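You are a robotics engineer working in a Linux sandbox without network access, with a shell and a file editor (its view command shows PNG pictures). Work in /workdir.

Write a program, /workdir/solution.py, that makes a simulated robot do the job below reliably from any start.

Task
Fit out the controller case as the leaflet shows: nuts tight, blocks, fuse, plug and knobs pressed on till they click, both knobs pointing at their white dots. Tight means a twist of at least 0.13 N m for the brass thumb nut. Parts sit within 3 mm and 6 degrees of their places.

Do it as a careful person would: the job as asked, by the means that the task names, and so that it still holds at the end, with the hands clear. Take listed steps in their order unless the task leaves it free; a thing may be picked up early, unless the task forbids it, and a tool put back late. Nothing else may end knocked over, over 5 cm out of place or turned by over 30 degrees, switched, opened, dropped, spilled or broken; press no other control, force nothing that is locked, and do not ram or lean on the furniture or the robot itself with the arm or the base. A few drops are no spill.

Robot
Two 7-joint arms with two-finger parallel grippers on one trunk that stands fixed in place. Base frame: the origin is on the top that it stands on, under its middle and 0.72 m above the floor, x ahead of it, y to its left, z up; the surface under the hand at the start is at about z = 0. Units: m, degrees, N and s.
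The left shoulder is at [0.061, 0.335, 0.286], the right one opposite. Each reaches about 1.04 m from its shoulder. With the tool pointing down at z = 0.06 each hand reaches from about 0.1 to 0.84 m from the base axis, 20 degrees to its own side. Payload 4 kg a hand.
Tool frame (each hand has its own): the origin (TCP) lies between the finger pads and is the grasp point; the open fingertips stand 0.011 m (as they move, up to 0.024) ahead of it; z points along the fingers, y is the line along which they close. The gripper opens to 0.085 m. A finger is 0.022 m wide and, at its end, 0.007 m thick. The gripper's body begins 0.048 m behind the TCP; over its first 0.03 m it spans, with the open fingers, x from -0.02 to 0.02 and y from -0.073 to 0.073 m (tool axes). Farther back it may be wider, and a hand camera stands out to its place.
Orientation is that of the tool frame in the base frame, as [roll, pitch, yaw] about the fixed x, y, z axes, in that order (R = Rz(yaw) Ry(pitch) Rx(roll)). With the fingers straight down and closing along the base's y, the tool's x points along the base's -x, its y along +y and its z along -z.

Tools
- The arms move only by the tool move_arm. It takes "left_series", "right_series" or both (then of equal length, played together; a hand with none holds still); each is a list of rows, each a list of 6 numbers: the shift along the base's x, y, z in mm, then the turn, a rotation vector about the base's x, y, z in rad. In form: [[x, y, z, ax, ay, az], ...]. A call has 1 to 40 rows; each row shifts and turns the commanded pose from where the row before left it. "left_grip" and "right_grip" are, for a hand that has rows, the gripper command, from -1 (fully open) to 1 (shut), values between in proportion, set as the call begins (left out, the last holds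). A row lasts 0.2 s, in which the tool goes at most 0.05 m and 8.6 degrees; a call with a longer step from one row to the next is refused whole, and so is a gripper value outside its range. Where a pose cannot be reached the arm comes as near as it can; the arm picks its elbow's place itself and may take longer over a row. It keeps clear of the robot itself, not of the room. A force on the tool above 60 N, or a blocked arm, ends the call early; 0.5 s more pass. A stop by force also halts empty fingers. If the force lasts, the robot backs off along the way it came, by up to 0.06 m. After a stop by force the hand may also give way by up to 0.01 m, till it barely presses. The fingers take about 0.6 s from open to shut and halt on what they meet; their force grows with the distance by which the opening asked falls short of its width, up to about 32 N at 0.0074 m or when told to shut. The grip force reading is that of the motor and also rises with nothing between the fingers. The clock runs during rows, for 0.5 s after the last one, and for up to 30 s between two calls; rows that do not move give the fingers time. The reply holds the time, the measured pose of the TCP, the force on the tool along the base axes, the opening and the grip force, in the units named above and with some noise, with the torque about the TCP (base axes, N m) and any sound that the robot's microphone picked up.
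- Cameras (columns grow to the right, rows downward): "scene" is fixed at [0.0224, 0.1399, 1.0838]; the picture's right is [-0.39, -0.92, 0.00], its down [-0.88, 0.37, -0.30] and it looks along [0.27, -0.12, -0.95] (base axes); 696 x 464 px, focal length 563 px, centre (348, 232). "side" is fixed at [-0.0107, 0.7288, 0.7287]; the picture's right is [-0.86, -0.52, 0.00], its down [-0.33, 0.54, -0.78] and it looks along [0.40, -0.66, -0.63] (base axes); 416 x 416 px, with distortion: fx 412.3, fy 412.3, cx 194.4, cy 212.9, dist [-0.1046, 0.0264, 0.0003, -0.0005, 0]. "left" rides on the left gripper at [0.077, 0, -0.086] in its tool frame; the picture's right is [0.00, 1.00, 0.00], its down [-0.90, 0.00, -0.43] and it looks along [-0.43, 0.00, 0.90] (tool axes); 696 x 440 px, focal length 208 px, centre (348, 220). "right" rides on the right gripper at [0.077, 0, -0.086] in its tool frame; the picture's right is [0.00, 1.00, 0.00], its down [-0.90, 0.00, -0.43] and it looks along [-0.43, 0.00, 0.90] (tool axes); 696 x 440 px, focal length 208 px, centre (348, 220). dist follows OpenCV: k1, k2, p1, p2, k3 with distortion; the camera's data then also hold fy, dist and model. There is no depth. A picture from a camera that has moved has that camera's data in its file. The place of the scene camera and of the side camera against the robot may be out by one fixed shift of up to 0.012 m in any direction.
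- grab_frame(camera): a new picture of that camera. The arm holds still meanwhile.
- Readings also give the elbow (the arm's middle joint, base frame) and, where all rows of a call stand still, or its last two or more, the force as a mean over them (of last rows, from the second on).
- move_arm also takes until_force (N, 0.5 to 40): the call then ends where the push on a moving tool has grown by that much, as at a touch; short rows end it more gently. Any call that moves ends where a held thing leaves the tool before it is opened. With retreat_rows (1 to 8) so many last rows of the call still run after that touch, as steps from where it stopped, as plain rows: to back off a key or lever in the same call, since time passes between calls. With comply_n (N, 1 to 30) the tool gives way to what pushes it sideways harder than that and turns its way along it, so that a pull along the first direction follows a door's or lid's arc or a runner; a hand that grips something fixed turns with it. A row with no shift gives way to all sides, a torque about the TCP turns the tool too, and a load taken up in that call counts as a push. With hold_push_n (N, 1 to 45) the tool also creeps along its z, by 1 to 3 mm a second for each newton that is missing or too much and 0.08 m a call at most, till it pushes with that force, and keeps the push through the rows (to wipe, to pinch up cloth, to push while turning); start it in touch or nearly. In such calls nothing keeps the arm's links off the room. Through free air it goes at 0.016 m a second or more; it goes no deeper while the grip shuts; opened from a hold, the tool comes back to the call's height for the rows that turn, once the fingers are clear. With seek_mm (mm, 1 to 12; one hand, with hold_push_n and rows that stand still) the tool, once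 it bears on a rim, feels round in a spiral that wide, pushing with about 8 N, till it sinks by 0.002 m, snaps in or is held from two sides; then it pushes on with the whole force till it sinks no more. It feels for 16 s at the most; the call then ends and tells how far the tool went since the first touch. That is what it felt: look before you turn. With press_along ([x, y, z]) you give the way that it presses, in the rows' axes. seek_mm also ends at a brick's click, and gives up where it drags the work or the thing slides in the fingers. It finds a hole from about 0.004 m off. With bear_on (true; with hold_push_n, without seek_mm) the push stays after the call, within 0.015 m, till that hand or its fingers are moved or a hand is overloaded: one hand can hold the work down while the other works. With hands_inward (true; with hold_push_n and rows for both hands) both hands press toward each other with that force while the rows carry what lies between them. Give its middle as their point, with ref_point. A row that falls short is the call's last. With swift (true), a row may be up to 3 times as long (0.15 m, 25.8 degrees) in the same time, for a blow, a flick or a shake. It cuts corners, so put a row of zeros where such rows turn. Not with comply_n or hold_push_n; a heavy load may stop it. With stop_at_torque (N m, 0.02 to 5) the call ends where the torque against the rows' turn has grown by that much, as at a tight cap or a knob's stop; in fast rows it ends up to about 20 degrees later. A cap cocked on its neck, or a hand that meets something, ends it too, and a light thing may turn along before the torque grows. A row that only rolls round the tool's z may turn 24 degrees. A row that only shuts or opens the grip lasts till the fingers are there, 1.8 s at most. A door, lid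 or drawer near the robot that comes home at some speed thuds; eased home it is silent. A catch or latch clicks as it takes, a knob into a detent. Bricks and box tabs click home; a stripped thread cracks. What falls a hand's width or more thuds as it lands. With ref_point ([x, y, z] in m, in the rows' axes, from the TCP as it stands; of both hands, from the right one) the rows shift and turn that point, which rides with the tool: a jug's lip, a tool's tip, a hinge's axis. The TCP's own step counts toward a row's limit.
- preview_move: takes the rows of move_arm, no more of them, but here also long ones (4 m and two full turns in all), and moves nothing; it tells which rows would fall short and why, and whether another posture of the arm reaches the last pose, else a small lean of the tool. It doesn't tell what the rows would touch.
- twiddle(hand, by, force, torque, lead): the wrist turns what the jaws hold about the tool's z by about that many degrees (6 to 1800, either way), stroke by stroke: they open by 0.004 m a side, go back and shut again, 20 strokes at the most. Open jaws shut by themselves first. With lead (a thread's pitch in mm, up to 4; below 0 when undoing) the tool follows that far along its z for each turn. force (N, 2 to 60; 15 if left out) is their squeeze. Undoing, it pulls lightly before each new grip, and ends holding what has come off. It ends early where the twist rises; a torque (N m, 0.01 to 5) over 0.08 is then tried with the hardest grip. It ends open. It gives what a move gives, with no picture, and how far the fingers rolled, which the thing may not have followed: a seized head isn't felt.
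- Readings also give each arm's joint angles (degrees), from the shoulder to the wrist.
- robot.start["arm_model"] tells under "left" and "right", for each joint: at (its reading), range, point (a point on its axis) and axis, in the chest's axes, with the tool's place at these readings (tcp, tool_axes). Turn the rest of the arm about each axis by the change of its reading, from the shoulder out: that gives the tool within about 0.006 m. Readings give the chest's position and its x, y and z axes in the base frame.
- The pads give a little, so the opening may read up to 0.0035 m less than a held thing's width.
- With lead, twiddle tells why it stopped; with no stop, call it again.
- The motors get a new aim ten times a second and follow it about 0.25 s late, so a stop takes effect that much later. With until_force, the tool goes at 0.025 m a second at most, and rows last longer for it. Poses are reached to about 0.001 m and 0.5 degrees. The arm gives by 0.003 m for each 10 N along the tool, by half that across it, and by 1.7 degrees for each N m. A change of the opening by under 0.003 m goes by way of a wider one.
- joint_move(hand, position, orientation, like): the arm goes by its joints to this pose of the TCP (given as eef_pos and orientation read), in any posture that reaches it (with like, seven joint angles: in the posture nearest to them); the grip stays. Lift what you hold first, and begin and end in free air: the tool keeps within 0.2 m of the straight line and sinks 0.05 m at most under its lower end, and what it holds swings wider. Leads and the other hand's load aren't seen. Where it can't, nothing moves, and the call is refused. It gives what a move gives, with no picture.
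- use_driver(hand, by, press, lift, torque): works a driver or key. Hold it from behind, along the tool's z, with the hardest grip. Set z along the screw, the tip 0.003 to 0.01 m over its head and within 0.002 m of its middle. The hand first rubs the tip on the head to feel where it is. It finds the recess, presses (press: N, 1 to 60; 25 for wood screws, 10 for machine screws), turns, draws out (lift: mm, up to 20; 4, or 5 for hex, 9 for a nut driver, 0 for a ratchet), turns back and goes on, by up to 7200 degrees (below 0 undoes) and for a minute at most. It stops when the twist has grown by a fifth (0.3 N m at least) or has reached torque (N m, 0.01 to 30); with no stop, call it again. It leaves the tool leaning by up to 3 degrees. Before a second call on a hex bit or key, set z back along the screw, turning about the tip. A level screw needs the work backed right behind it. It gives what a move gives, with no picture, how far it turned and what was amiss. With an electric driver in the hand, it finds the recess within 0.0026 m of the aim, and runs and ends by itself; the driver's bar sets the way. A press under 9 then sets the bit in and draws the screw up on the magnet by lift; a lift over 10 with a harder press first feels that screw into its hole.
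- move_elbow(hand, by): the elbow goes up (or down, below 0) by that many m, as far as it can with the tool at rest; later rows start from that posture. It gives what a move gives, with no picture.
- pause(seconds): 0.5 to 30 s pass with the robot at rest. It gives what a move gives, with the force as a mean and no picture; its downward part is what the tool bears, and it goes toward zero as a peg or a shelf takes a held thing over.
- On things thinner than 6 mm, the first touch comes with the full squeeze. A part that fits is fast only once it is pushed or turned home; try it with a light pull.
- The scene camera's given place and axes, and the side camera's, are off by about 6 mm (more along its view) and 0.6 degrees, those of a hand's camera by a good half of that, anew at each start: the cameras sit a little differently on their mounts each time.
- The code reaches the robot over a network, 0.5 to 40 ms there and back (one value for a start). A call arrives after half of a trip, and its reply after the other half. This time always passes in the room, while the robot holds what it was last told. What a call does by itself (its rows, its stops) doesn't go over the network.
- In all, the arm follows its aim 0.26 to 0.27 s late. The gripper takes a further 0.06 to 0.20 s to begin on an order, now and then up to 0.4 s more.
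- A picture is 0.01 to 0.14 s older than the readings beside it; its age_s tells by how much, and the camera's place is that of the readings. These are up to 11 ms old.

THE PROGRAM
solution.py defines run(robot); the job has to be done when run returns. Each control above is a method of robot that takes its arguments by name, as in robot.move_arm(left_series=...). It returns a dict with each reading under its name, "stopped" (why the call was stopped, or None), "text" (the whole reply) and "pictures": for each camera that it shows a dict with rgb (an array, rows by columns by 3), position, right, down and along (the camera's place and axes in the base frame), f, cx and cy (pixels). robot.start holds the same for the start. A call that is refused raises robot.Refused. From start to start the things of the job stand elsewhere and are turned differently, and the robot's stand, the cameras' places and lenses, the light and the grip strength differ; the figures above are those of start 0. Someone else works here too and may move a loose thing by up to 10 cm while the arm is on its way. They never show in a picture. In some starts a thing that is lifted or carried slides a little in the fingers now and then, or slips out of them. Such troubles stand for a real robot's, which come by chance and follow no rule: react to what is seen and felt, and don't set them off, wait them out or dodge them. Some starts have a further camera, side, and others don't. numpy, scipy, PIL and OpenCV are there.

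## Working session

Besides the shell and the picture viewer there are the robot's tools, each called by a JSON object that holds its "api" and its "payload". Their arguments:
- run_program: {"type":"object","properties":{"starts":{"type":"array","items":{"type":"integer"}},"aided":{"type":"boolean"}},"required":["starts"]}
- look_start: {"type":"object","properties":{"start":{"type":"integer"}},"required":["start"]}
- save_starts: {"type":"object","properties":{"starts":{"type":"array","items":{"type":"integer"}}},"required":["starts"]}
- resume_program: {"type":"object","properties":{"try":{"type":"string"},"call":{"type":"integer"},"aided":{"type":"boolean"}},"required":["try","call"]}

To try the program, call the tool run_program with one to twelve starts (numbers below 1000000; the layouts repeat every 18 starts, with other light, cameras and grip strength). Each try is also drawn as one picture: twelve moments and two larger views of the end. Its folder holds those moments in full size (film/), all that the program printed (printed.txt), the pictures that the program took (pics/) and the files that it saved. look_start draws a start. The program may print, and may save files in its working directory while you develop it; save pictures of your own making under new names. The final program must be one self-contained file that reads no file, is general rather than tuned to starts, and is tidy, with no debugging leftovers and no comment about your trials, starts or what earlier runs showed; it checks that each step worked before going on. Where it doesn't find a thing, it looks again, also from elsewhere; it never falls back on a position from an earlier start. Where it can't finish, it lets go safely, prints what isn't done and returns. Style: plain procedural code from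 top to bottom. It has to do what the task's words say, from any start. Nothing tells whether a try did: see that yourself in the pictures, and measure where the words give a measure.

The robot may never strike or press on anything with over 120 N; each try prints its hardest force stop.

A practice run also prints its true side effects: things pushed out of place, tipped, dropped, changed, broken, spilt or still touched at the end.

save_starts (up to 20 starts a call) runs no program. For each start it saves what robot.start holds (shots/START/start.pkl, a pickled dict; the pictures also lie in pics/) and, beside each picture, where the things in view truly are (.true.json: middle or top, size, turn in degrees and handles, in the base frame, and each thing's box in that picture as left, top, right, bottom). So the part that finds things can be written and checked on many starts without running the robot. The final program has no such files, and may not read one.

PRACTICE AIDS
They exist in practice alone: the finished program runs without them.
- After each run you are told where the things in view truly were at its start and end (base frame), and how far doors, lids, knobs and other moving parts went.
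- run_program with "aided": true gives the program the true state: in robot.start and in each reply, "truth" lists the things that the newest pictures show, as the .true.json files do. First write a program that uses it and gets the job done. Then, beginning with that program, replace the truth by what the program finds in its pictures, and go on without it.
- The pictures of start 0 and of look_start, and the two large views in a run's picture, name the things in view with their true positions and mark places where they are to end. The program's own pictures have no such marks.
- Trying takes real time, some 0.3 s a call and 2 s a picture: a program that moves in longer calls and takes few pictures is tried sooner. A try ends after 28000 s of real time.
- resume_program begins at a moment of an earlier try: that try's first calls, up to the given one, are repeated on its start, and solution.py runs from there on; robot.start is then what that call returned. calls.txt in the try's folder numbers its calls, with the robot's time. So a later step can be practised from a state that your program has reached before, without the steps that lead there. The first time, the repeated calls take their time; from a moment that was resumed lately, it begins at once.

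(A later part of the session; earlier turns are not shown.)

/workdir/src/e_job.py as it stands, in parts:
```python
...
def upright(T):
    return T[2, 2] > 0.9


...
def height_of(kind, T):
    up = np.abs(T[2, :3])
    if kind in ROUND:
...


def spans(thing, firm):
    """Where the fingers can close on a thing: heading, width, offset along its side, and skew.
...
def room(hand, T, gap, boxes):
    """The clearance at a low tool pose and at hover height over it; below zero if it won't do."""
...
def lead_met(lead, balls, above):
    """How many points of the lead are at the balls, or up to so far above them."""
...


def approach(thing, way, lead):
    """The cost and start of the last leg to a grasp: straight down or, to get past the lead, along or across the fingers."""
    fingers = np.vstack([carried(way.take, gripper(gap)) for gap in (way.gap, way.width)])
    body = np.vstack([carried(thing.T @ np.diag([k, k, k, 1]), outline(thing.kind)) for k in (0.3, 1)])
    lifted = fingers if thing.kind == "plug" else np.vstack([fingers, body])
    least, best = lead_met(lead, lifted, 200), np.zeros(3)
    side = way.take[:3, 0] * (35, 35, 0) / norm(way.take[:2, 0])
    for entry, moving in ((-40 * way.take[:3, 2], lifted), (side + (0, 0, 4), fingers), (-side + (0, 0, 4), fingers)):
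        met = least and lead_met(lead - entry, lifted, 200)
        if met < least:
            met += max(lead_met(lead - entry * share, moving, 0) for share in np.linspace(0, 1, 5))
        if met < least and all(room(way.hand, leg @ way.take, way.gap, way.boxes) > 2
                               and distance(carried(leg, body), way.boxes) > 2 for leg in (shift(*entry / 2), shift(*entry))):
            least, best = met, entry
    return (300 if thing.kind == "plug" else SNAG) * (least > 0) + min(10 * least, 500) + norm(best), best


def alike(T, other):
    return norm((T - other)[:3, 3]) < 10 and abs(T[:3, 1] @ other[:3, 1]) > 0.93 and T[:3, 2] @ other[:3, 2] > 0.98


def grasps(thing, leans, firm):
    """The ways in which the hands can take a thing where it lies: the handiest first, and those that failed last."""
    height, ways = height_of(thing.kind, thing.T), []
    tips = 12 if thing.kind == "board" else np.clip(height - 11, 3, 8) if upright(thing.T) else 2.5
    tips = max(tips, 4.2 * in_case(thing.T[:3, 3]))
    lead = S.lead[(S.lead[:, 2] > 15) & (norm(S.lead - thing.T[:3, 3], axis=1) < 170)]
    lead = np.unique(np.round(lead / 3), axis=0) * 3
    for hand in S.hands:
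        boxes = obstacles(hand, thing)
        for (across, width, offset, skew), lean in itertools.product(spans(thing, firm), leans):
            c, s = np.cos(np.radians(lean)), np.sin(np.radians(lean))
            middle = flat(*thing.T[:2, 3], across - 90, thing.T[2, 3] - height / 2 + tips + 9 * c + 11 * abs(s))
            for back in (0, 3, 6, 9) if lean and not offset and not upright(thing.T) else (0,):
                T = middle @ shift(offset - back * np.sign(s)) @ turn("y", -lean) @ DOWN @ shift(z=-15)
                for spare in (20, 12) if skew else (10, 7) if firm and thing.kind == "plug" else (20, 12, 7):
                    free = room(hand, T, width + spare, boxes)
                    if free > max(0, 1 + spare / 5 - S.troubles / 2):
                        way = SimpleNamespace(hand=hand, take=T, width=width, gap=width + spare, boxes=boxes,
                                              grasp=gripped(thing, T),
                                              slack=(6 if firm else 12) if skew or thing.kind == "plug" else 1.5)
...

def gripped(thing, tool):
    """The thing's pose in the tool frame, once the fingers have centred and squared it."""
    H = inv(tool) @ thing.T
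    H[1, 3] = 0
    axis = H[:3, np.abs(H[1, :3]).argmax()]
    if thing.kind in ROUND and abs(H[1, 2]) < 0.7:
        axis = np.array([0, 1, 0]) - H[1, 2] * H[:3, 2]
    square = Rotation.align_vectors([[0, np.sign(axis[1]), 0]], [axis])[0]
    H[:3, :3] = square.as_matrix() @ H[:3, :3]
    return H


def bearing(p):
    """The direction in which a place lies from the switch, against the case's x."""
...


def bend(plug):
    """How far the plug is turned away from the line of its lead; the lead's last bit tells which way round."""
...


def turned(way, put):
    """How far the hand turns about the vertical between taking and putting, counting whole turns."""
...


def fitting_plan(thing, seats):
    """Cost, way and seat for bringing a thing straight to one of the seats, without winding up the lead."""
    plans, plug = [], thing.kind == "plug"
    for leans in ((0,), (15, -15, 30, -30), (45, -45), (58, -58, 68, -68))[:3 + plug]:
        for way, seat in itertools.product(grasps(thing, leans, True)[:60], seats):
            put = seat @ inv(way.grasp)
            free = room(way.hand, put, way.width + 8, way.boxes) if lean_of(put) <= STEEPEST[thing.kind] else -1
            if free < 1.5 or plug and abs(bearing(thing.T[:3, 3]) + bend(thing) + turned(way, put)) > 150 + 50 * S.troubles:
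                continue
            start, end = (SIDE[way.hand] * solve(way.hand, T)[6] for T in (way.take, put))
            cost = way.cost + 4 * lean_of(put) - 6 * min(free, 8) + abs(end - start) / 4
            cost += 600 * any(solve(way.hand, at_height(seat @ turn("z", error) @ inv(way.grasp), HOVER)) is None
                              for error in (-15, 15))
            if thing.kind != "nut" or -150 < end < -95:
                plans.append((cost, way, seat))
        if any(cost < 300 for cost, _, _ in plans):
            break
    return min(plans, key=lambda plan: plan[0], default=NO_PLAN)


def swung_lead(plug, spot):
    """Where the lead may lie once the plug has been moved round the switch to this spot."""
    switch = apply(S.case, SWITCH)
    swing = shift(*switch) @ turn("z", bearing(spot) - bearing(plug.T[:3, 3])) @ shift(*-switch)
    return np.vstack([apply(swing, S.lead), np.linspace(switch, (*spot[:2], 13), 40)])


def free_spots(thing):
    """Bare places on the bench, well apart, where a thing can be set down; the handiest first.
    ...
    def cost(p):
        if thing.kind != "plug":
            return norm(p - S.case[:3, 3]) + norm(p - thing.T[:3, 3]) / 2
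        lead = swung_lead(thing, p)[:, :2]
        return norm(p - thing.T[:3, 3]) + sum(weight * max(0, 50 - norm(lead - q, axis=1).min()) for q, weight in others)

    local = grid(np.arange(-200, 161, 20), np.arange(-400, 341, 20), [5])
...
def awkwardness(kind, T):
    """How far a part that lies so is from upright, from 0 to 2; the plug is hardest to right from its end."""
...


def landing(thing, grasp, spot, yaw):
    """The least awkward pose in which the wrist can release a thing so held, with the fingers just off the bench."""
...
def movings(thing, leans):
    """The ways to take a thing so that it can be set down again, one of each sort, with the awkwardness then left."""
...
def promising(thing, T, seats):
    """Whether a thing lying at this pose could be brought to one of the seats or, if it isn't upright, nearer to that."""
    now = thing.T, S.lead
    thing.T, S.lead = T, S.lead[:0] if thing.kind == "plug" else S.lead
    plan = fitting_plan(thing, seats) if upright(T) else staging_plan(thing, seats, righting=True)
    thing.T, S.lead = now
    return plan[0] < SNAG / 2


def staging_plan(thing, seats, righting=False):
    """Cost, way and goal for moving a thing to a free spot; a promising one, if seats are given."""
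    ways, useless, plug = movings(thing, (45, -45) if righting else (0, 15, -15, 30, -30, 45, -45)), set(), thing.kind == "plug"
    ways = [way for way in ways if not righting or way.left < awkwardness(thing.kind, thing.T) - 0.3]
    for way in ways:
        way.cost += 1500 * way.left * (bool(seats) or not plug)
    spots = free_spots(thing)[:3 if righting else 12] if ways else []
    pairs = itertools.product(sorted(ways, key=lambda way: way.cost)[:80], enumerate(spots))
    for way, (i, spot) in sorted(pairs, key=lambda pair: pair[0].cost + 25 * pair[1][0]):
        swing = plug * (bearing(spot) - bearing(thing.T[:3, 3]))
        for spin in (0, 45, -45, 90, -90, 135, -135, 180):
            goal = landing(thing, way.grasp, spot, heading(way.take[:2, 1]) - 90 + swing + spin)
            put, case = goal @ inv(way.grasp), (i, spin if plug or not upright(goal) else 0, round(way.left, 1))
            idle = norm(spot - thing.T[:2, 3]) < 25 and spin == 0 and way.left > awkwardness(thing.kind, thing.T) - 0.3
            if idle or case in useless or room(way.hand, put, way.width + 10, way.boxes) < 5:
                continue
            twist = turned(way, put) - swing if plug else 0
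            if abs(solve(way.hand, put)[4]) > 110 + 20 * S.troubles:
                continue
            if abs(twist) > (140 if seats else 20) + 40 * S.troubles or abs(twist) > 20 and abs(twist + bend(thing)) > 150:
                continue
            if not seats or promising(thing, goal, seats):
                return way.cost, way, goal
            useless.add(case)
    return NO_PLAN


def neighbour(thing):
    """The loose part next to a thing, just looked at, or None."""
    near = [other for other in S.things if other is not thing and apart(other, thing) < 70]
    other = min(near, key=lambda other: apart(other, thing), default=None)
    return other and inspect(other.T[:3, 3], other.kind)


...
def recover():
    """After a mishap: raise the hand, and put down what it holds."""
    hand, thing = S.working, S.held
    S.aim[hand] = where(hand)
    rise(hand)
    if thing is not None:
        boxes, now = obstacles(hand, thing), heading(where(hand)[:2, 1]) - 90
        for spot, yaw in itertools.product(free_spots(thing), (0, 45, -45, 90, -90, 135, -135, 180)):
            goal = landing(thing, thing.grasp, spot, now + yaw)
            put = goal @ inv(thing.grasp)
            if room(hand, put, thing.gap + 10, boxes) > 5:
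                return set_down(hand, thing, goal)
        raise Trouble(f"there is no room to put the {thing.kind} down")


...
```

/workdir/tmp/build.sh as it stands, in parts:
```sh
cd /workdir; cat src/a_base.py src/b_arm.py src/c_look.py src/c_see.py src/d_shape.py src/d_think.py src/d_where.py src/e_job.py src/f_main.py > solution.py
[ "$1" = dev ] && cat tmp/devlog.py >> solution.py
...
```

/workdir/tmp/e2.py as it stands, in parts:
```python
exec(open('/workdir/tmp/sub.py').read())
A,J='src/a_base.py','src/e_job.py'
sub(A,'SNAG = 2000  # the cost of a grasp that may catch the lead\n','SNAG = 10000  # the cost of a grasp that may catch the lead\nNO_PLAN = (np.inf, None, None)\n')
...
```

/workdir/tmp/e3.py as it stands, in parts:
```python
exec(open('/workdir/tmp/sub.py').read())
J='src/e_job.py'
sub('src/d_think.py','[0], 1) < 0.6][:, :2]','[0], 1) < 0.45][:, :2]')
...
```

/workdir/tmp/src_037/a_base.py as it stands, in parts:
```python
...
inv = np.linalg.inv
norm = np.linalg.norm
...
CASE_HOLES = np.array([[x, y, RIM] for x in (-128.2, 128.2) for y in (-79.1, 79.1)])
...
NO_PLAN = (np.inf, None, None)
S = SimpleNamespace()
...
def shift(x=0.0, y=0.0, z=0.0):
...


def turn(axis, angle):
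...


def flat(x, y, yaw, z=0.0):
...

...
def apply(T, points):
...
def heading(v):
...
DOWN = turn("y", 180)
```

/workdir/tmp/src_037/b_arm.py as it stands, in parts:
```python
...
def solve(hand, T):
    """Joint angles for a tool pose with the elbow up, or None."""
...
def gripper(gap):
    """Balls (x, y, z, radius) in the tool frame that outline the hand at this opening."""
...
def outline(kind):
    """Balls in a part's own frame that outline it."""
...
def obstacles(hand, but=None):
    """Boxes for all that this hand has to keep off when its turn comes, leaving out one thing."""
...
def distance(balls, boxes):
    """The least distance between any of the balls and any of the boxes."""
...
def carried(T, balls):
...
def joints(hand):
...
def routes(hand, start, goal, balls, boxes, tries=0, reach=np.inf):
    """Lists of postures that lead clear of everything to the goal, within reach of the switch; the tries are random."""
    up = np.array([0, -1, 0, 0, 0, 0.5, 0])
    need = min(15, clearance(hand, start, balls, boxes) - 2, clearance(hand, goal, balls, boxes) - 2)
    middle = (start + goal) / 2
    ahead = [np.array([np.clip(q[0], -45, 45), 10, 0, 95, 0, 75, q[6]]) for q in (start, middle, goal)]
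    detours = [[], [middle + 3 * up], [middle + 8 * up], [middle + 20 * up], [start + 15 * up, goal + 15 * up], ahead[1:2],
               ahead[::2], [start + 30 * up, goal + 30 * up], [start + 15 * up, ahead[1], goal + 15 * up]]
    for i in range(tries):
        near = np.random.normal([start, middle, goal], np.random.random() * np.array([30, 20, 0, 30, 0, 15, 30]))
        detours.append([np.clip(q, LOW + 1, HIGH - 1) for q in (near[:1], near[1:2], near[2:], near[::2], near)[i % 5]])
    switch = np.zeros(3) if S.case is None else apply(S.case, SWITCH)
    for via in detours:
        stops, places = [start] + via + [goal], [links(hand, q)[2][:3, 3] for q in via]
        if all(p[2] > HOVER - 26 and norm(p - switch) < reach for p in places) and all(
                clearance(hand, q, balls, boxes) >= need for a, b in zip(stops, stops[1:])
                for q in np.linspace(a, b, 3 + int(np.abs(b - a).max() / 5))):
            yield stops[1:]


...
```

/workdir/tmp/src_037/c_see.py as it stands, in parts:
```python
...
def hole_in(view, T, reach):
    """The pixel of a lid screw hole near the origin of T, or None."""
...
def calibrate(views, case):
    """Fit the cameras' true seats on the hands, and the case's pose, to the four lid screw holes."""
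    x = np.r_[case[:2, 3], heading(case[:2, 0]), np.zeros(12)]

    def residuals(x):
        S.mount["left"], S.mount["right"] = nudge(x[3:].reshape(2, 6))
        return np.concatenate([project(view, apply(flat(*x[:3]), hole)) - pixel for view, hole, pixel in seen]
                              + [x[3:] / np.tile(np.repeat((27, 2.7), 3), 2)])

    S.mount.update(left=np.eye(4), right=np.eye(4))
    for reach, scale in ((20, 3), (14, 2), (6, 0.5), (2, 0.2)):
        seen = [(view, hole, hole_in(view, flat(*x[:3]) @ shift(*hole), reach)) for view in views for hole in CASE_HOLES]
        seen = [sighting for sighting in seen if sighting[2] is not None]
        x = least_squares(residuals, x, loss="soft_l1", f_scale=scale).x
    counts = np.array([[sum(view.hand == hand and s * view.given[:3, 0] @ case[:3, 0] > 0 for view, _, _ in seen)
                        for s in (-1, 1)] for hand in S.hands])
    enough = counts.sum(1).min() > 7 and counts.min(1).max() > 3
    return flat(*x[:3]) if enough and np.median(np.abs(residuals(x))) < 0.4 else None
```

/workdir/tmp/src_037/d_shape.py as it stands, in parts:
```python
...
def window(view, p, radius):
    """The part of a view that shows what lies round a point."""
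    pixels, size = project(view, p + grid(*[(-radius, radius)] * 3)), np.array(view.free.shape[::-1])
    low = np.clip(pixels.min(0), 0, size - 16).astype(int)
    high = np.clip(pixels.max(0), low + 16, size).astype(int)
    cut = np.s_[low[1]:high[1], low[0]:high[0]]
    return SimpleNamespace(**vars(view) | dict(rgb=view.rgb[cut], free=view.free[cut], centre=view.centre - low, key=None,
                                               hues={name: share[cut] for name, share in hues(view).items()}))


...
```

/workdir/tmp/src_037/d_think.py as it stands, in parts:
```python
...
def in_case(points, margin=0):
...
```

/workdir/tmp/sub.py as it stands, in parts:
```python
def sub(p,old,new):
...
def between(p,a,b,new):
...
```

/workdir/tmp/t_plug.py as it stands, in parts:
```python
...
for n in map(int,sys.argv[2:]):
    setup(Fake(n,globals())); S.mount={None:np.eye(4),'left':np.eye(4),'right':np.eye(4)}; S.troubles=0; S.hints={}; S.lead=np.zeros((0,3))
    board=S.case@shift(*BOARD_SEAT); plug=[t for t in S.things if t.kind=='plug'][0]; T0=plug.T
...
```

```bash
cd /workdir; export OMP_NUM_THREADS=1 OPENBLAS_NUM_THREADS=1; cat > tmp/e4.py <<'E'
exec(open('/workdir/tmp/sub.py').read())
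sub('src/b_arm.py','''    detours = [[], [middle + 3 * up], [middle + 8 * up], [middle + 20 * up], [start + 15 * up, goal + 15 * up], ahead[1:2],
               ahead[::2], [start + 30 * up, goal + 30 * up], [start + 15 * up, ahead[1], goal + 15 * up]]
''','''    detours = [[], [middle + 3 * up], [middle + 8 * up], [middle + 20 * up], [start + 15 * up, goal + 15 * up],
               ahead[1:2], ahead[::2], [start + 30 * up, goal + 30 * up], [start + 15 * up, ahead[1], goal + 15 * up]]
''')
sub('src/c_see.py','''        seen = [(view, hole, hole_in(view, flat(*x[:3]) @ shift(*hole), reach)) for view in views for hole in CASE_HOLES]
''','''        seen = [(view, hole, hole_in(view, flat(*x[:3]) @ shift(*hole), reach))
                for view in views for hole in CASE_HOLES]
''')
sub('src/d_shape.py','''    return SimpleNamespace(**vars(view) | dict(rgb=view.rgb[cut], free=view.free[cut], centre=view.centre - low, key=None,
                                               hues={name: share[cut] for name, share in hues(view).items()}))
''','''    part = dict(rgb=view.rgb[cut], free=view.free[cut], centre=view.centre - low, key=None,
                hues={name: share[cut] for name, share in hues(view).items()})
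    return SimpleNamespace(**vars(view) | part)
''')
between('src/e_job.py','def approach(','def gripped(','''def approach(thing, way, lead):
    """The cost and start of the last leg to a grasp: straight down or, to pass the lead, along or across the fingers."""
    fingers = np.vstack([carried(way.take, gripper(gap)) for gap in (way.gap, way.width)])
    body = np.vstack([carried(thing.T @ np.diag([k, k, k, 1]), outline(thing.kind)) for k in (0.3, 1)])
    lifted = fingers if thing.kind == "plug" else np.vstack([fingers, body])
    least, best = lead_met(lead, lifted, 200), np.zeros(3)
    side = way.take[:3, 0] * (35, 35, 0) / norm(way.take[:2, 0])
    for entry, moving in ((-40 * way.take[:3, 2], lifted), (side + (0, 0, 4), fingers), (-side + (0, 0, 4), fingers)):
        met = least and lead_met(lead - entry, lifted, 200)
        if met < least:
            met += max(lead_met(lead - entry * share, moving, 0) for share in np.linspace(0, 1, 5))
        if met < least and all(room(way.hand, leg @ way.take, way.gap, way.boxes) > 2
                               and distance(carried(leg, body), way.boxes) > 2
                               for leg in (shift(*entry / 2), shift(*entry))):
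            least, best = met, entry
    return (300 if thing.kind == "plug" else SNAG) * (least > 0) + min(10 * least, 500) + norm(best), best


def alike(T, other):
    return norm((T - other)[:3, 3]) < 10 and abs(T[:3, 1] @ other[:3, 1]) > 0.93 and T[:3, 2] @ other[:3, 2] > 0.98


def grasp_poses(thing, leans, firm):
    """Tool poses for taking a thing, each with the width to be gripped, the skew, and a cost for being off true."""
    height = height_of(thing.kind, thing.T)
    tips = 12 if thing.kind == "board" else np.clip(height - 11, 3, 8) if upright(thing.T) else 2.5
    tips = thing.T[2, 3] - height / 2 + max(tips, 4.2 * in_case(thing.T[:3, 3]))
    for (across, width, offset, skew), lean in itertools.product(spans(thing, firm), leans):
        c, s = np.cos(np.radians(lean)), np.sin(np.radians(lean))
        middle = flat(*thing.T[:2, 3], across - 90, tips + 9 * c + 11 * abs(s))
        for back in (0, 3, 6, 9) if lean and not offset and not upright(thing.T) else (0,):
            T = middle @ shift(offset - back * np.sign(s)) @ turn("y", -lean) @ DOWN @ shift(z=-15)
            yield T, width, skew, 10 * (2 * back + abs(offset) + skew) + 4 * abs(lean)


def grasps(thing, leans, firm):
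    """The ways in which the hands can take a thing where it lies: the handiest first, and those that failed last."""
    lead = S.lead[(S.lead[:, 2] > 15) & (norm(S.lead - thing.T[:3, 3], axis=1) < 170)]
    lead, ways, plug = np.unique(np.round(lead / 3), axis=0) * 3, [], thing.kind == "plug"
    for hand in S.hands:
        boxes = obstacles(hand, thing)
        for T, width, skew, cost in grasp_poses(thing, leans, firm):
            for spare in (20, 12) if skew else (10, 7) if firm and plug else (20, 12, 7):
                free = room(hand, T, width + spare, boxes)
                if free > max(0, 1 + spare / 5 - S.troubles / 2):
                    way = SimpleNamespace(hand=hand, take=T, width=width, gap=width + spare, grasp=gripped(thing, T),
                                          slack=(6 if firm else 12) if skew or plug else 1.5, boxes=boxes)
                    way.cost, way.entry = approach(thing, way, lead)
                    way.cost += cost + 6 * (20 - spare) - 6 * min(free, 10) + effort(hand, T)
                    way.cost += np.random.uniform(0, 40 * S.troubles) + 2000 * sum(alike(T, F) for F in S.failed)
                    ways.append(way)
                    break
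    return sorted(ways, key=lambda way: way.cost)


def effort(hand, T):
    """A cost for the way to a tool pose, for changing arms, and for a wrist that is turned over."""
    q = solve(hand, T)
    return np.abs(q - joints(hand)).max() / 4 + 40 * (hand != S.working) + 4 * max(0, abs(q[4]) - 90)


''')
sub('src/e_job.py','''            if free < 1.5 or plug and abs(bearing(thing.T[:3, 3]) + bend(thing) + turned(way, put)) > 150 + 50 * S.troubles:
''','''            if free < 1.5 or plug and abs(wound + turned(way, put)) > 150 + 50 * S.troubles:
''')
sub('src/e_job.py','''    plans, plug = [], thing.kind == "plug"
''','''    plans, plug = [], thing.kind == "plug"
    wound = bearing(thing.T[:3, 3]) + bend(thing) if plug else 0
''')
sub('src/e_job.py','''        return norm(p - thing.T[:3, 3]) + sum(weight * max(0, 50 - norm(lead - q, axis=1).min()) for q, weight in others)
''','''        in_the_way = sum(weight * max(0, 50 - norm(lead - q, axis=1).min()) for q, weight in others)
        return norm(p - thing.T[:3, 3]) + in_the_way
''')
sub('src/e_job.py','''    """Whether a thing lying at this pose could be brought to one of the seats or, if it isn't upright, nearer to that."""''','''    """Whether a thing at this pose could be brought to one of the seats or, if it isn't upright, nearer to that."""''')
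between('src/e_job.py','def staging_plan(','def neighbour(','''def winds_lead(plug, twist, most):
    """Whether so much turn of the plug against its lead is more than allowed, or bends the lead too far."""
    return abs(twist) > most + 40 * S.troubles or abs(twist) > 20 and abs(twist + bend(plug)) > 150


def staging_plan(thing, seats, righting=False):
    """Cost, way and goal for moving a thing to a free spot; a promising one, if seats are given."""
    plug, better, useless = thing.kind == "plug", awkwardness(thing.kind, thing.T) - 0.3, set()
    ways = [way for way in movings(thing, (45, -45) if righting else (0, 15, -15, 30, -30, 45, -45))
            if way.left < better or not righting]
    for way in ways:
        way.cost += 1500 * way.left * (bool(seats) or not plug)
    spots = free_spots(thing)[:3 if righting else 12] if ways else []
    pairs = itertools.product(sorted(ways, key=lambda way: way.cost)[:80], enumerate(spots))
    for way, (i, spot) in sorted(pairs, key=lambda pair: pair[0].cost + 25 * pair[1][0]):
        sway = plug * (bearing(spot) - bearing(thing.T[:3, 3]))
        for spin in SPINS:
            goal = landing(thing, way.grasp, spot, heading(way.take[:2, 1]) - 90 + sway + spin)
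            put, sort = goal @ inv(way.grasp), (i, spin if plug or not upright(goal) else 0, round(way.left, 1))
            idle = norm(spot - thing.T[:2, 3]) < 25 and spin == 0 and way.left > better
            if idle or sort in useless or room(way.hand, put, way.width + 10, way.boxes) < 5:
                continue
            if abs(solve(way.hand, put)[4]) > 110 + 20 * S.troubles:
                continue
            if plug and winds_lead(thing, turned(way, put) - sway, 140 if seats else 20):
                continue
            if not seats or promising(thing, goal, seats):
                return way.cost, way, goal
            useless.add(sort)
    return NO_PLAN


''')
sub('src/e_job.py','''itertools.product(free_spots(thing), (0, 45, -45, 90, -90, 135, -135, 180))''','''itertools.product(free_spots(thing), SPINS)''')
sub('src/e_job.py','''    swing = shift(*switch) @ turn("z", bearing(spot) - bearing(plug.T[:3, 3])) @ shift(*-switch)
    return np.vstack([apply(swing, S.lead)''','''    sway = shift(*switch) @ turn("z", bearing(spot) - bearing(plug.T[:3, 3])) @ shift(*-switch)
    return np.vstack([apply(sway, S.lead)''')
sub('src/a_base.py','''SNAG = ''','''SPINS = (0, 45, -45, 90, -90, 135, -135, 180)
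SNAG = ''')
E
python tmp/e4.py; grep -nE '.{121,}' src/*.py | cut -c1-175; sed -i 's/S.troubles=0; S.hints={}/S.troubles=0; S.failed=[]; S.hints={}/' tmp/t_plug.py; cat tmp/t_drop.py; (python tmp/t_plan.py 1 7 8 > tmp/o1.txt &  python tmp/t_plug.py 5 0 1 7 > tmp/o2.txt; wait); cat tmp/o1.txt tmp/o2.txt | cut -c1-260
```

```text
src/e_job.py:58:    """The cost and start of the last leg to a grasp: straight down or, to pass the lead, along or across the fingers."""
src0=open('/workdir/tmp/t_plan.py').read(); exec(src0[:src0.index('for n in map')])
rng=np.random.default_rng(int(sys.argv[1])); res=[]
for n in map(int,sys.argv[2:]):
    setup(Fake(n,globals())); S.mount={None:np.eye(4),'left':np.eye(4),'right':np.eye(4)}; S.hints={}; S.lead=np.zeros((0,3))
    board=S.case@shift(*BOARD_SEAT); S.working=S.hands[0]; S.rest={h:rest_posture(h) for h in SIDE}; S.clutter=np.zeros((1,2)); out=[]; t0=time.time()
    for j,(kind,place) in enumerate(STEPS):
        S.fitted=[SimpleNamespace(kind=k,T=board@shift(*p)) for k,p in [('board',SINK)]+STEPS[:j]]; S.things=[]
        while True:
            R=[np.eye(4),turn('x',180),turn('y',90),turn('y',90),turn('x',90)][rng.integers(5 if kind not in ROUND else 4)]
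            if kind=='nut' and rng.random()<.5: R=np.eye(4)
            p=np.array(place[:2])+rng.normal(0,30,2); T=board@flat(*p,rng.uniform(0,360),height_of(kind,R)/2)@R
            o=carried(shift(z=1.5)@T,np.vstack([outline(kind),outline(kind)*.5]))
            if (np.abs(p)<(98,74)).all() and distance(o,fixtures())>0: break
        t=SimpleNamespace(kind=kind,T=T,quality=1); S.things=[t]; s=None
        for S.troubles in (1,3,6):
            t1=time.time(); c,w,g=staging_plan(t,[])
            if w: s=f"{S.troubles}"; break
        out.append(f"{kind[:2]}{s or 'NONE'+str(p.round().astype(int).tolist())+'t%d'%np.degrees(np.arccos(T[2,2]))}")
    print(n,' '.join(out),round(time.time()-t0),flush=True)
1 [6] [11111] PARK r0 b35 r245 aside52 1 | bo:r15/15 nu:r0/0 nu:r0/0 [r30 596,-265,1.0] nu:r0/0 bl:r0/0g12 bl:r0/0 bl:r0/0 [r45 865,-562,1.0] fu:r30/30 [r0 611,-251,1.0] kn:r15/15 [r45 611,-251,1.0] kn:r0/0 pl:r0/0g10 14
7 [6, 6] [11111] PARK r0 b45 r219 aside38 0 | bo:r15/15 nu:r0/0 nu:r0/0 [r15 374,191,1.0] nu:r0/0 bl:r30/30g12 bl:r0/0 bl:r0/0g7 fu:r0/0 kn:l0/0 kn:l15/15 [l45 399,242,1.0] pl:r0/0g10 18
8 [6, 6] [11011] PARK r0 b85 r171 aside101 1 | bo:l0/0 nu:r0/0 nu:r0/0 nu:r0/0 bl:r0/0 bl:r0/0 bl:r0/0 fu:r30/30 kn:r0/0 kn:l0/0 [r0 191,232,1.0] pl:r0/0g10 11
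0 0:r0/0  U:r0/0  B:[r45 a-0.0 d64]r0/0  B:[l45 a-0.0 d91]r0/0  C:[l45 a-0.0 d8]r0/0  D:[r45 a-0.0 d1]r15/15  D:[l45 a0.0 d7]r0/0  E:[r45 a0.7 d34][l45 a-0.0 d105]r0/0 12
1 0:r0/0  U:r0/0  B:[r0 a0.6 d9][r45 a-0.0 d0]r0/0  B:[r0 a0.7 d17][r45 a0.0 d42]r0/0  C:[r0 a0.6 d2][r45 a0.0 d40]r0/0  D:[r45 a0.6 d45][r45 a0.0 d0]r0/0  D:[r45 a0.0 d9]r0/0  E:[r45 a0.7 d1][r45 a0.0 d0]r0/0 17
7 0:[l45 a-0.0 d125]r0/0  U:r0/0  B:[r45 a-0.0 d1]r0/0  B:[l45 a-0.0 d8]r0/0  C:[l0 a0.6 d8][r45 a0.0 d0]r0/0  D:[r45 a0.0 d0]r0/0  D:[l45 a0.0 d49]r0/0  E:[l45 a0.7 d110][r45 a-0.0 d43]r0/0 22
```

```bash
cd /workdir; python - <<'E'
exec(open('/workdir/tmp/sub.py').read())
sub('src/e_job.py','''    """The cost and start of the last leg to a grasp: straight down or, to pass the lead, along or across the fingers."""''','''    """Cost and start of the last leg to a grasp: straight down or, to pass the lead, along or across the fingers."""''')
E
sh tmp/build.sh dev; cp -r src tmp/src_038
```

```text
(no output)
```

{"api": "run_program", "payload": {"starts": [73,74,76,77,81,83,87,88], "aided": true}}

```text
start 73: the program ran to its end; ended at 1192 s after 721 calls; force stops 0; side effects: none; picture: runs/038_start73/film.png
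truly, at the start (base frame, m): circuit board middle [0.689, -0.728, 0.018], turned -62.0 degrees; brass thumb nut middle [0.518, -0.362, 0.008], turned 97.0 degrees; brass thumb nut middle [0.565, -0.203, 0.008], turned 137.0 degrees; brass thumb nut middle [0.576, -0.134, 0.008], turned -148.0 degrees; four-way terminal block middle [0.477, -0.402, 0.011], turned -63.0 degrees; three-way terminal block middle [0.464, -0.313, 0.011], turned -94.0 degrees; four-way terminal block middle [0.658, -0.276, 0.011], turned -60.0 degrees; pointer knob middle [0.711, -0.222, 0.01], turned -172.0 degrees; pointer knob middle [0.58, -0.06, 0.01], turned -47.0 degrees; cube fuse middle [0.941, -0.615, 0.011], turned -125.0 degrees; switch plug middle [0.663, -0.211, 0.009], turned -17.0 degrees; folded orange t-shirt middle [0.319, -0.038, 0.029], turned -44.0 degrees; orange switch lead middle [0.607, -0.344, 0.045]; folded orange t-shirt middle [0.321, -0.031, 0.009], turned -46.0 degrees
truly, at the end (base frame, m): circuit board middle [0.704, -0.414, 0.049], turned -45.0 degrees; brass thumb nut middle [0.643, -0.41, 0.041], turned 61.0 degrees; brass thumb nut middle [0.675, -0.442, 0.041], turned 89.0 degrees; brass thumb nut middle [0.707, -0.474, 0.041], turned -44.0 degrees; four-way terminal block middle [0.683, -0.508, 0.044], turned -45.0 degrees; three-way terminal block middle [0.646, -0.471, 0.044], turned -45.0 degrees; four-way terminal block middle [0.609, -0.435, 0.044], turned -45.0 degrees; pointer knob middle [0.79, -0.399, 0.051], turned -47.0 degrees; pointer knob middle [0.754, -0.434, 0.051], turned -44.0 degrees; cube fuse middle [0.754, -0.364, 0.045], turned -44.0 degrees; switch plug middle [0.716, -0.334, 0.043], turned -45.0 degrees; orange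 switch lead middle [0.611, -0.378, 0.071]; folded orange t-shirt middle [0.319, -0.038, 0.029], turned -44.0 degrees; folded orange t-shirt middle [0.321, -0.031, 0.009], turned -46.0 degrees
truly, parts that move: second ball valve lever turns from 90 (shut) to 0 (open) degrees: -0 at the start, -0 to -0 on the way, -0 at the end
1025 knob: the knob points elsewhere than it seemed to
1052 knob: the knob points elsewhere than it seemed to
1188 The case is fitted out.
wall 1620 MB 324

start 74: the program ran to its end; ended at 1007 s after 629 calls; force stops 0; side effects: none; picture: runs/038_start74/film.png
truly, at the start (base frame, m): circuit board middle [0.339, -0.224, 0.018], turned -61.0 degrees; brass thumb nut middle [0.312, 0.337, 0.008], turned 61.0 degrees; brass thumb nut middle [0.452, 0.353, 0.008], turned -62.0 degrees; brass thumb nut middle [0.485, 0.217, 0.008], turned 92.0 degrees; four-way terminal block middle [0.284, 0.245, 0.011], turned 78.0 degrees; three-way terminal block middle [0.429, 0.297, 0.011], turned 24.0 degrees; four-way terminal block middle [0.375, 0.214, 0.011], turned -126.0 degrees; pointer knob middle [0.474, 0.263, 0.01], turned -73.0 degrees; pointer knob middle [0.553, 0.279, 0.01], turned -83.0 degrees; cube fuse middle [0.107, -0.027, 0.011], turned 69.0 degrees; switch plug middle [0.492, 0.162, 0.009], turned -6.0 degrees; folded orange t-shirt middle [0.399, 0.548, 0.029], turned -89.0 degrees; folded orange t-shirt middle [0.406, 0.551, 0.009], turned -91.0 degrees; orange switch lead middle [0.377, 0.11, 0.038]; controller leaflet middle [0.679, 0.01, 0.133], turned -90.0 degrees
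truly, at the end (base frame, m): circuit board middle [0.405, 0.01, 0.049], turned -90.0 degrees; brass thumb nut middle [0.365, 0.055, 0.041], turned 66.0 degrees; brass thumb nut middle [0.365, -0.035, 0.041], turned -134.0 degrees; brass thumb nut middle [0.365, 0.01, 0.041], turned 58.0 degrees; four-way terminal block middle [0.324, 0.062, 0.044], turned 90.0 degrees; three-way terminal block middle [0.324, 0.01, 0.044], turned -90.0 degrees; four-way terminal block middle [0.325, -0.042, 0.044], turned -90.0 degrees; pointer knob middle [0.478, -0.04, 0.051], turned -88.0 degrees; pointer knob middle [0.428, -0.04, 0.051], turned -86.0 degrees; cube fuse middle [0.478, 0.01, 0.045], turned 90.0 degrees; switch plug middle [0.471, 0.058, 0.042], turned -89.0 degrees; folded orange t-shirt middle [0.399, 0.548, 0.029], turned -89.0 degrees; folded orange t-shirt middle [0.406, 0.551, 0.009], turned -91.0 degrees
truly, parts that move: second ball valve lever turns from 90 (shut) to 0 (open) degrees: -0 at the start, -0 to -0 on the way, -0 at the end
150 nut: the nut isn't where it was
1001 The case is fitted out.
wall 1427 MB 372

start 76: the program ran to its end; ended at 1610 s after 1016 calls; force stops 0; side effects: none; picture: runs/038_start76/film.png
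truly, at the start (base frame, m): circuit board middle [0.381, -0.238, 0.018], turned 161.0 degrees; brass thumb nut middle [0.289, 0.21, 0.008], turned -54.0 degrees; brass thumb nut middle [0.305, 0.351, 0.008], turned -38.0 degrees; brass thumb nut middle [0.28, 0.303, 0.008], turned 165.0 degrees; four-way terminal block middle [0.184, 0.31, 0.011], turned -136.0 degrees; three-way terminal block middle [0.364, 0.233, 0.011], turned 12.0 degrees; four-way terminal block middle [0.525, 0.191, 0.011], turned -110.0 degrees; pointer knob middle [0.6, 0.282, 0.01], turned -129.0 degrees; pointer knob middle [0.518, 0.248, 0.01], turned 111.0 degrees; cube fuse middle [0.154, -0.143, 0.011], turned 147.0 degrees; switch plug middle [0.462, 0.15, 0.009], turned 100.0 degrees; folded orange t-shirt middle [0.399, 0.548, 0.029], turned -89.0 degrees; folded orange t-shirt middle [0.406, 0.551, 0.009], turned -91.0 degrees; orange switch lead middle [0.381, 0.128, 0.046]; controller leaflet middle [0.679, 0.01, 0.133], turned -90.0 degrees
truly, at the end (base frame, m): circuit board middle [0.405, 0.01, 0.049], turned -90.0 degrees; brass thumb nut middle [0.365, -0.035, 0.041], turned -107.0 degrees; brass thumb nut middle [0.365, 0.01, 0.041], turned -33.0 degrees; brass thumb nut middle [0.365, 0.055, 0.041], turned -129.0 degrees; four-way terminal block middle [0.324, -0.042, 0.044], turned -90.0 degrees; three-way terminal block middle [0.324, 0.01, 0.044], turned -90.0 degrees; four-way terminal block middle [0.324, 0.062, 0.044], turned -89.0 degrees; pointer knob middle [0.427, -0.04, 0.051], turned -88.0 degrees; pointer knob middle [0.477, -0.04, 0.051], turned -87.0 degrees; cube fuse middle [0.477, 0.01, 0.046], turned -89.0 degrees; switch plug middle [0.509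, 0.067, 0.04], turned 147.0 degrees; folded orange t-shirt middle [0.399, 0.548, 0.029], turned -89.0 degrees; folded orange t-shirt middle [0.406, 0.551, 0.009], turned -91.0 degrees
truly, parts that move: second ball valve lever turns from 90 (shut) to 0 (open) degrees: -0 at the start, -0 to -0 on the way, -0 at the end
1125 plug: the plug slipped out of the fingers
1155 plug: no hand can take the plug where it lies
1603 Stopped because no plug is to be seen. Not fitted: plug.
wall 2184 MB 382

start 77: the program ran to its end; ended at 1121 s after 681 calls; force stops 0; side effects: none; picture: runs/038_start77/film.png
truly, at the start (base frame, m): circuit board middle [0.313, -0.232, 0.018], turned 88.0 degrees; brass thumb nut middle [0.169, 0.325, 0.008], turned 67.0 degrees; brass thumb nut middle [0.298, 0.227, 0.008], turned -81.0 degrees; brass thumb nut middle [0.491, 0.223, 0.008], turned -32.0 degrees; four-way terminal block middle [0.245, 0.161, 0.011], turned -58.0 degrees; three-way terminal block middle [0.303, 0.287, 0.011], turned -103.0 degrees; four-way terminal block middle [0.375, 0.212, 0.011], turned -95.0 degrees; pointer knob middle [0.551, 0.301, 0.01], turned -15.0 degrees; pointer knob middle [0.6, 0.31, 0.01], turned 88.0 degrees; cube fuse middle [0.322, -0.362, 0.011], turned 99.0 degrees; switch plug middle [0.464, 0.165, 0.009], turned 141.0 degrees; folded orange t-shirt middle [0.398, 0.548, 0.029], turned -89.0 degrees; folded orange t-shirt middle [0.405, 0.551, 0.009], turned -91.0 degrees; orange switch lead middle [0.372, 0.138, 0.041]; controller leaflet middle [0.669, 0.028, 0.133], turned -92.0 degrees
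truly, at the end (base frame, m): circuit board middle [0.405, 0.01, 0.049], turned -90.0 degrees; brass thumb nut middle [0.365, 0.055, 0.041], turned 166.0 degrees; brass thumb nut middle [0.365, -0.035, 0.041], turned -110.0 degrees; brass thumb nut middle [0.365, 0.01, 0.041], turned 96.0 degrees; four-way terminal block middle [0.324, 0.062, 0.044], turned -90.0 degrees; three-way terminal block middle [0.324, 0.01, 0.044], turned -90.0 degrees; four-way terminal block middle [0.324, -0.042, 0.044], turned -90.0 degrees; pointer knob middle [0.427, -0.04, 0.051], turned -88.0 degrees; pointer knob middle [0.477, -0.04, 0.051], turned -90.0 degrees; cube fuse middle [0.477, 0.01, 0.045], turned 89.0 degrees; switch plug middle [0.471, 0.058, 0.043], turned -91.0 degrees; folded orange t-shirt middle [0.398, 0.548, 0.029], turned -89.0 degrees; folded orange t-shirt middle [0.405, 0.551, 0.009], turned -91.0 degrees
1115 The case is fitted out.
wall 1545 MB 386

start 81: the program ran to its end; ended at 1081 s after 683 calls; force stops 0; side effects: none; picture: runs/038_start81/film.png
truly, at the start (base frame, m): circuit board middle [0.395, -0.533, 0.018], turned -65.0 degrees; brass thumb nut middle [0.255, -0.109, 0.008], turned 158.0 degrees; brass thumb nut middle [0.216, -0.038, 0.008], turned -136.0 degrees; brass thumb nut middle [0.361, 0.021, 0.008], turned 71.0 degrees; four-way terminal block middle [0.113, -0.234, 0.011], turned 34.0 degrees; three-way terminal block middle [0.248, -0.178, 0.011], turned 118.0 degrees; four-way terminal block middle [0.412, -0.087, 0.011], turned 5.0 degrees; pointer knob middle [0.503, -0.118, 0.01], turned -53.0 degrees; pointer knob middle [0.566, -0.034, 0.01], turned -126.0 degrees; cube fuse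 middle [0.219, -0.373, 0.011], turned -160.0 degrees; switch plug middle [0.485, -0.178, 0.009], turned -92.0 degrees; orange switch lead middle [0.354, -0.187, 0.029]; controller leaflet middle [0.664, -0.336, 0.133], turned -93.0 degrees
truly, at the end (base frame, m): circuit board middle [0.406, -0.289, 0.049], turned -90.0 degrees; brass thumb nut middle [0.365, -0.335, 0.041], turned 88.0 degrees; brass thumb nut middle [0.365, -0.245, 0.041], turned 144.0 degrees; brass thumb nut middle [0.365, -0.29, 0.041], turned 46.0 degrees; four-way terminal block middle [0.325, -0.238, 0.044], turned 90.0 degrees; three-way terminal block middle [0.325, -0.29, 0.044], turned 90.0 degrees; four-way terminal block middle [0.325, -0.342, 0.044], turned -90.0 degrees; pointer knob middle [0.428, -0.339, 0.051], turned -87.0 degrees; pointer knob middle [0.478, -0.339, 0.051], turned -89.0 degrees; cube fuse middle [0.478, -0.289, 0.045], turned -89.0 degrees; switch plug middle [0.471, -0.241, 0.043], turned -89.0 degrees; folded orange t-shirt middle [0.398, 0.248, 0.029], turned -89.0 degrees; folded orange t-shirt middle [0.406, 0.251, 0.009], turned -91.0 degrees
1074 The case is fitted out.
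wall 1532 MB 379

start 83: the program ran to its end; ended at 1075 s after 647 calls; force stops 0; side effects: none; picture: runs/038_start83/film.png
truly, at the start (base frame, m): circuit board middle [0.249, -0.246, 0.018], turned 159.0 degrees; brass thumb nut middle [0.325, 0.33, 0.008], turned -62.0 degrees; brass thumb nut middle [0.368, 0.247, 0.008], turned 21.0 degrees; four-way terminal block middle [0.193, 0.264, 0.011], turned 21.0 degrees; three-way terminal block middle [0.204, 0.213, 0.011], turned -4.0 degrees; four-way terminal block middle [0.251, 0.25, 0.011], turned -73.0 degrees; pointer knob middle [0.305, 0.238, 0.01], turned -21.0 degrees; pointer knob middle [0.415, 0.146, 0.01], turned -2.0 degrees; cube fuse middle [0.105, -0.162, 0.011], turned 38.0 degrees; switch plug middle [0.361, 0.145, 0.009], turned 150.0 degrees; controller leaflet middle [0.562, 0.039, 0.133], turned -88.0 degrees; orange switch lead middle [0.268, 0.134, 0.038]; folded orange t-shirt middle [0.299, 0.548, 0.029], turned -89.0 degrees; folded orange t-shirt middle [0.306, 0.551, 0.009], turned -91.0 degrees
truly, at the end (base frame, m): circuit board middle [0.305, 0.01, 0.049], turned -90.0 degrees; brass thumb nut middle [0.265, 0.055, 0.041], turned -48.0 degrees; brass thumb nut middle [0.265, -0.035, 0.041], turned 8.0 degrees; brass thumb nut middle [0.265, 0.01, 0.041], turned -26.0 degrees; four-way terminal block middle [0.225, 0.062, 0.044], turned 90.0 degrees; three-way terminal block middle [0.224, 0.01, 0.044], turned -90.0 degrees; four-way terminal block middle [0.224, -0.042, 0.044], turned -90.0 degrees; pointer knob middle [0.377, -0.04, 0.051], turned -90.0 degrees; pointer knob middle [0.327, -0.04, 0.051], turned -88.0 degrees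; cube fuse middle [0.377, 0.009, 0.044], turned 90.0 degrees; switch plug middle [0.371, 0.057, 0.042], turned -90.0 degrees; folded orange t-shirt middle [0.299, 0.548, 0.029], turned -89.0 degrees; folded orange t-shirt middle [0.306, 0.551, 0.009], turned -91.0 degrees
1070 The case is fitted out.
wall 1470 MB 353

start 87: the program ran to its end; ended at 1206 s after 755 calls; force stops 0; side effects: none; picture: runs/038_start87/film.png
truly, at the start (base frame, m): circuit board middle [0.108, -0.574, 0.018], turned 167.0 degrees; brass thumb nut middle [0.147, -0.05, 0.008], turned 66.0 degrees; brass thumb nut middle [0.366, 0.025, 0.008], turned 104.0 degrees; brass thumb nut middle [0.392, -0.02, 0.008], turned 65.0 degrees; four-way terminal block middle [0.218, -0.033, 0.011], turned -1.0 degrees; three-way terminal block middle [0.312, -0.023, 0.011], turned -89.0 degrees; four-way terminal block middle [0.237, -0.126, 0.011], turned -173.0 degrees; pointer knob middle [0.371, -0.11, 0.01], turned -177.0 degrees; pointer knob middle [0.465, 0.088, 0.01], turned -60.0 degrees; cube fuse middle [0.335, -0.548, 0.011], turned 42.0 degrees; switch plug middle [0.443, -0.063, 0.009], turned -18.0 degrees; orange switch lead middle [0.324, -0.123, 0.038]; controller leaflet middle [0.619, -0.231, 0.133], turned -91.0 degrees
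truly, at the end (base frame, m): circuit board middle [0.356, -0.24, 0.049], turned -90.0 degrees; brass thumb nut middle [0.315, -0.195, 0.041], turned -175.0 degrees; brass thumb nut middle [0.315, -0.285, 0.041], turned 59.0 degrees; brass thumb nut middle [0.315, -0.24, 0.041], turned 44.0 degrees; four-way terminal block middle [0.275, -0.292, 0.044], turned -90.0 degrees; three-way terminal block middle [0.275, -0.24, 0.044], turned -90.0 degrees; four-way terminal block middle [0.275, -0.188, 0.044], turned -90.0 degrees; pointer knob middle [0.428, -0.29, 0.051], turned -91.0 degrees; pointer knob middle [0.378, -0.29, 0.051], turned -92.0 degrees; cube fuse middle [0.427, -0.24, 0.045], turned 90.0 degrees; switch plug middle [0.421, -0.192, 0.043], turned -89.0 degrees; folded orange t-shirt middle [0.348, 0.298, 0.029], turned -89.0 degrees; folded orange t-shirt middle [0.356, 0.301, 0.009], turned -91.0 degrees
truly, parts that move: second ball valve lever turns from 90 (shut) to 0 (open) degrees: -0 at the start, -0 to -0 on the way, -0 at the end
466 nut: the nut isn't where it was
1200 The case is fitted out.
wall 1732 MB 379

start 88: the program ran to its end; ended at 1509 s after 986 calls; force stops 0; side effects: none; picture: runs/038_start88/film.png
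truly, at the start (base frame, m): circuit board middle [0.354, -0.234, 0.018], turned -151.0 degrees; brass thumb nut middle [0.155, 0.251, 0.008], turned 179.0 degrees; brass thumb nut middle [0.447, 0.247, 0.008], turned 170.0 degrees; brass thumb nut middle [0.291, 0.234, 0.008], turned -153.0 degrees; four-way terminal block middle [0.087, 0.203, 0.011], turned -111.0 degrees; three-way terminal block middle [0.2, 0.265, 0.011], turned 63.0 degrees; four-way terminal block middle [0.275, 0.154, 0.011], turned -41.0 degrees; pointer knob middle [0.467, 0.314, 0.01], turned 162.0 degrees; pointer knob middle [0.51, 0.299, 0.01], turned 64.0 degrees; cube fuse middle [0.153, -0.08, 0.011], turned 170.0 degrees; switch plug middle [0.392, 0.213, 0.009], turned 127.0 degrees; folded orange t-shirt middle [0.399, 0.548, 0.029], turned -89.0 degrees; folded orange t-shirt middle [0.406, 0.551, 0.009], turned -91.0 degrees; orange switch lead middle [0.337, 0.167, 0.041]; controller leaflet middle [0.682, 0.068, 0.133], turned -90.0 degrees
truly, at the end (base frame, m): circuit board middle [0.405, 0.01, 0.049], turned -90.0 degrees; brass thumb nut middle [0.365, -0.035, 0.041], turned 130.0 degrees; brass thumb nut middle [0.365, 0.01, 0.041], turned -168.0 degrees; brass thumb nut middle [0.365, 0.055, 0.041], turned 156.0 degrees; four-way terminal block middle [0.324, 0.062, 0.044], turned 90.0 degrees; three-way terminal block middle [0.324, 0.01, 0.044], turned 90.0 degrees; four-way terminal block middle [0.324, -0.042, 0.044], turned -90.0 degrees; pointer knob middle [0.427, -0.04, 0.051], turned -89.0 degrees; pointer knob middle [0.477, -0.04, 0.051], turned -89.0 degrees; cube fuse middle [0.478, 0.009, 0.044], turned -89.0 degrees; switch plug middle [0.472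, 0.058, 0.042], turned -91.0 degrees; folded orange t-shirt middle [0.399, 0.548, 0.029], turned -89.0 degrees; folded orange t-shirt middle [0.406, 0.551, 0.009], turned -91.0 degrees
truly, parts that move: second ball valve lever turns from 90 (shut) to 0 (open) degrees: -0 at the start, -0 to -0 on the way, -0 at the end
154 nut: the fingers didn't close on the nut alone
1116 knob: the knob slipped out of the fingers
1503 The case is fitted out.
wall 2062 MB 375
```

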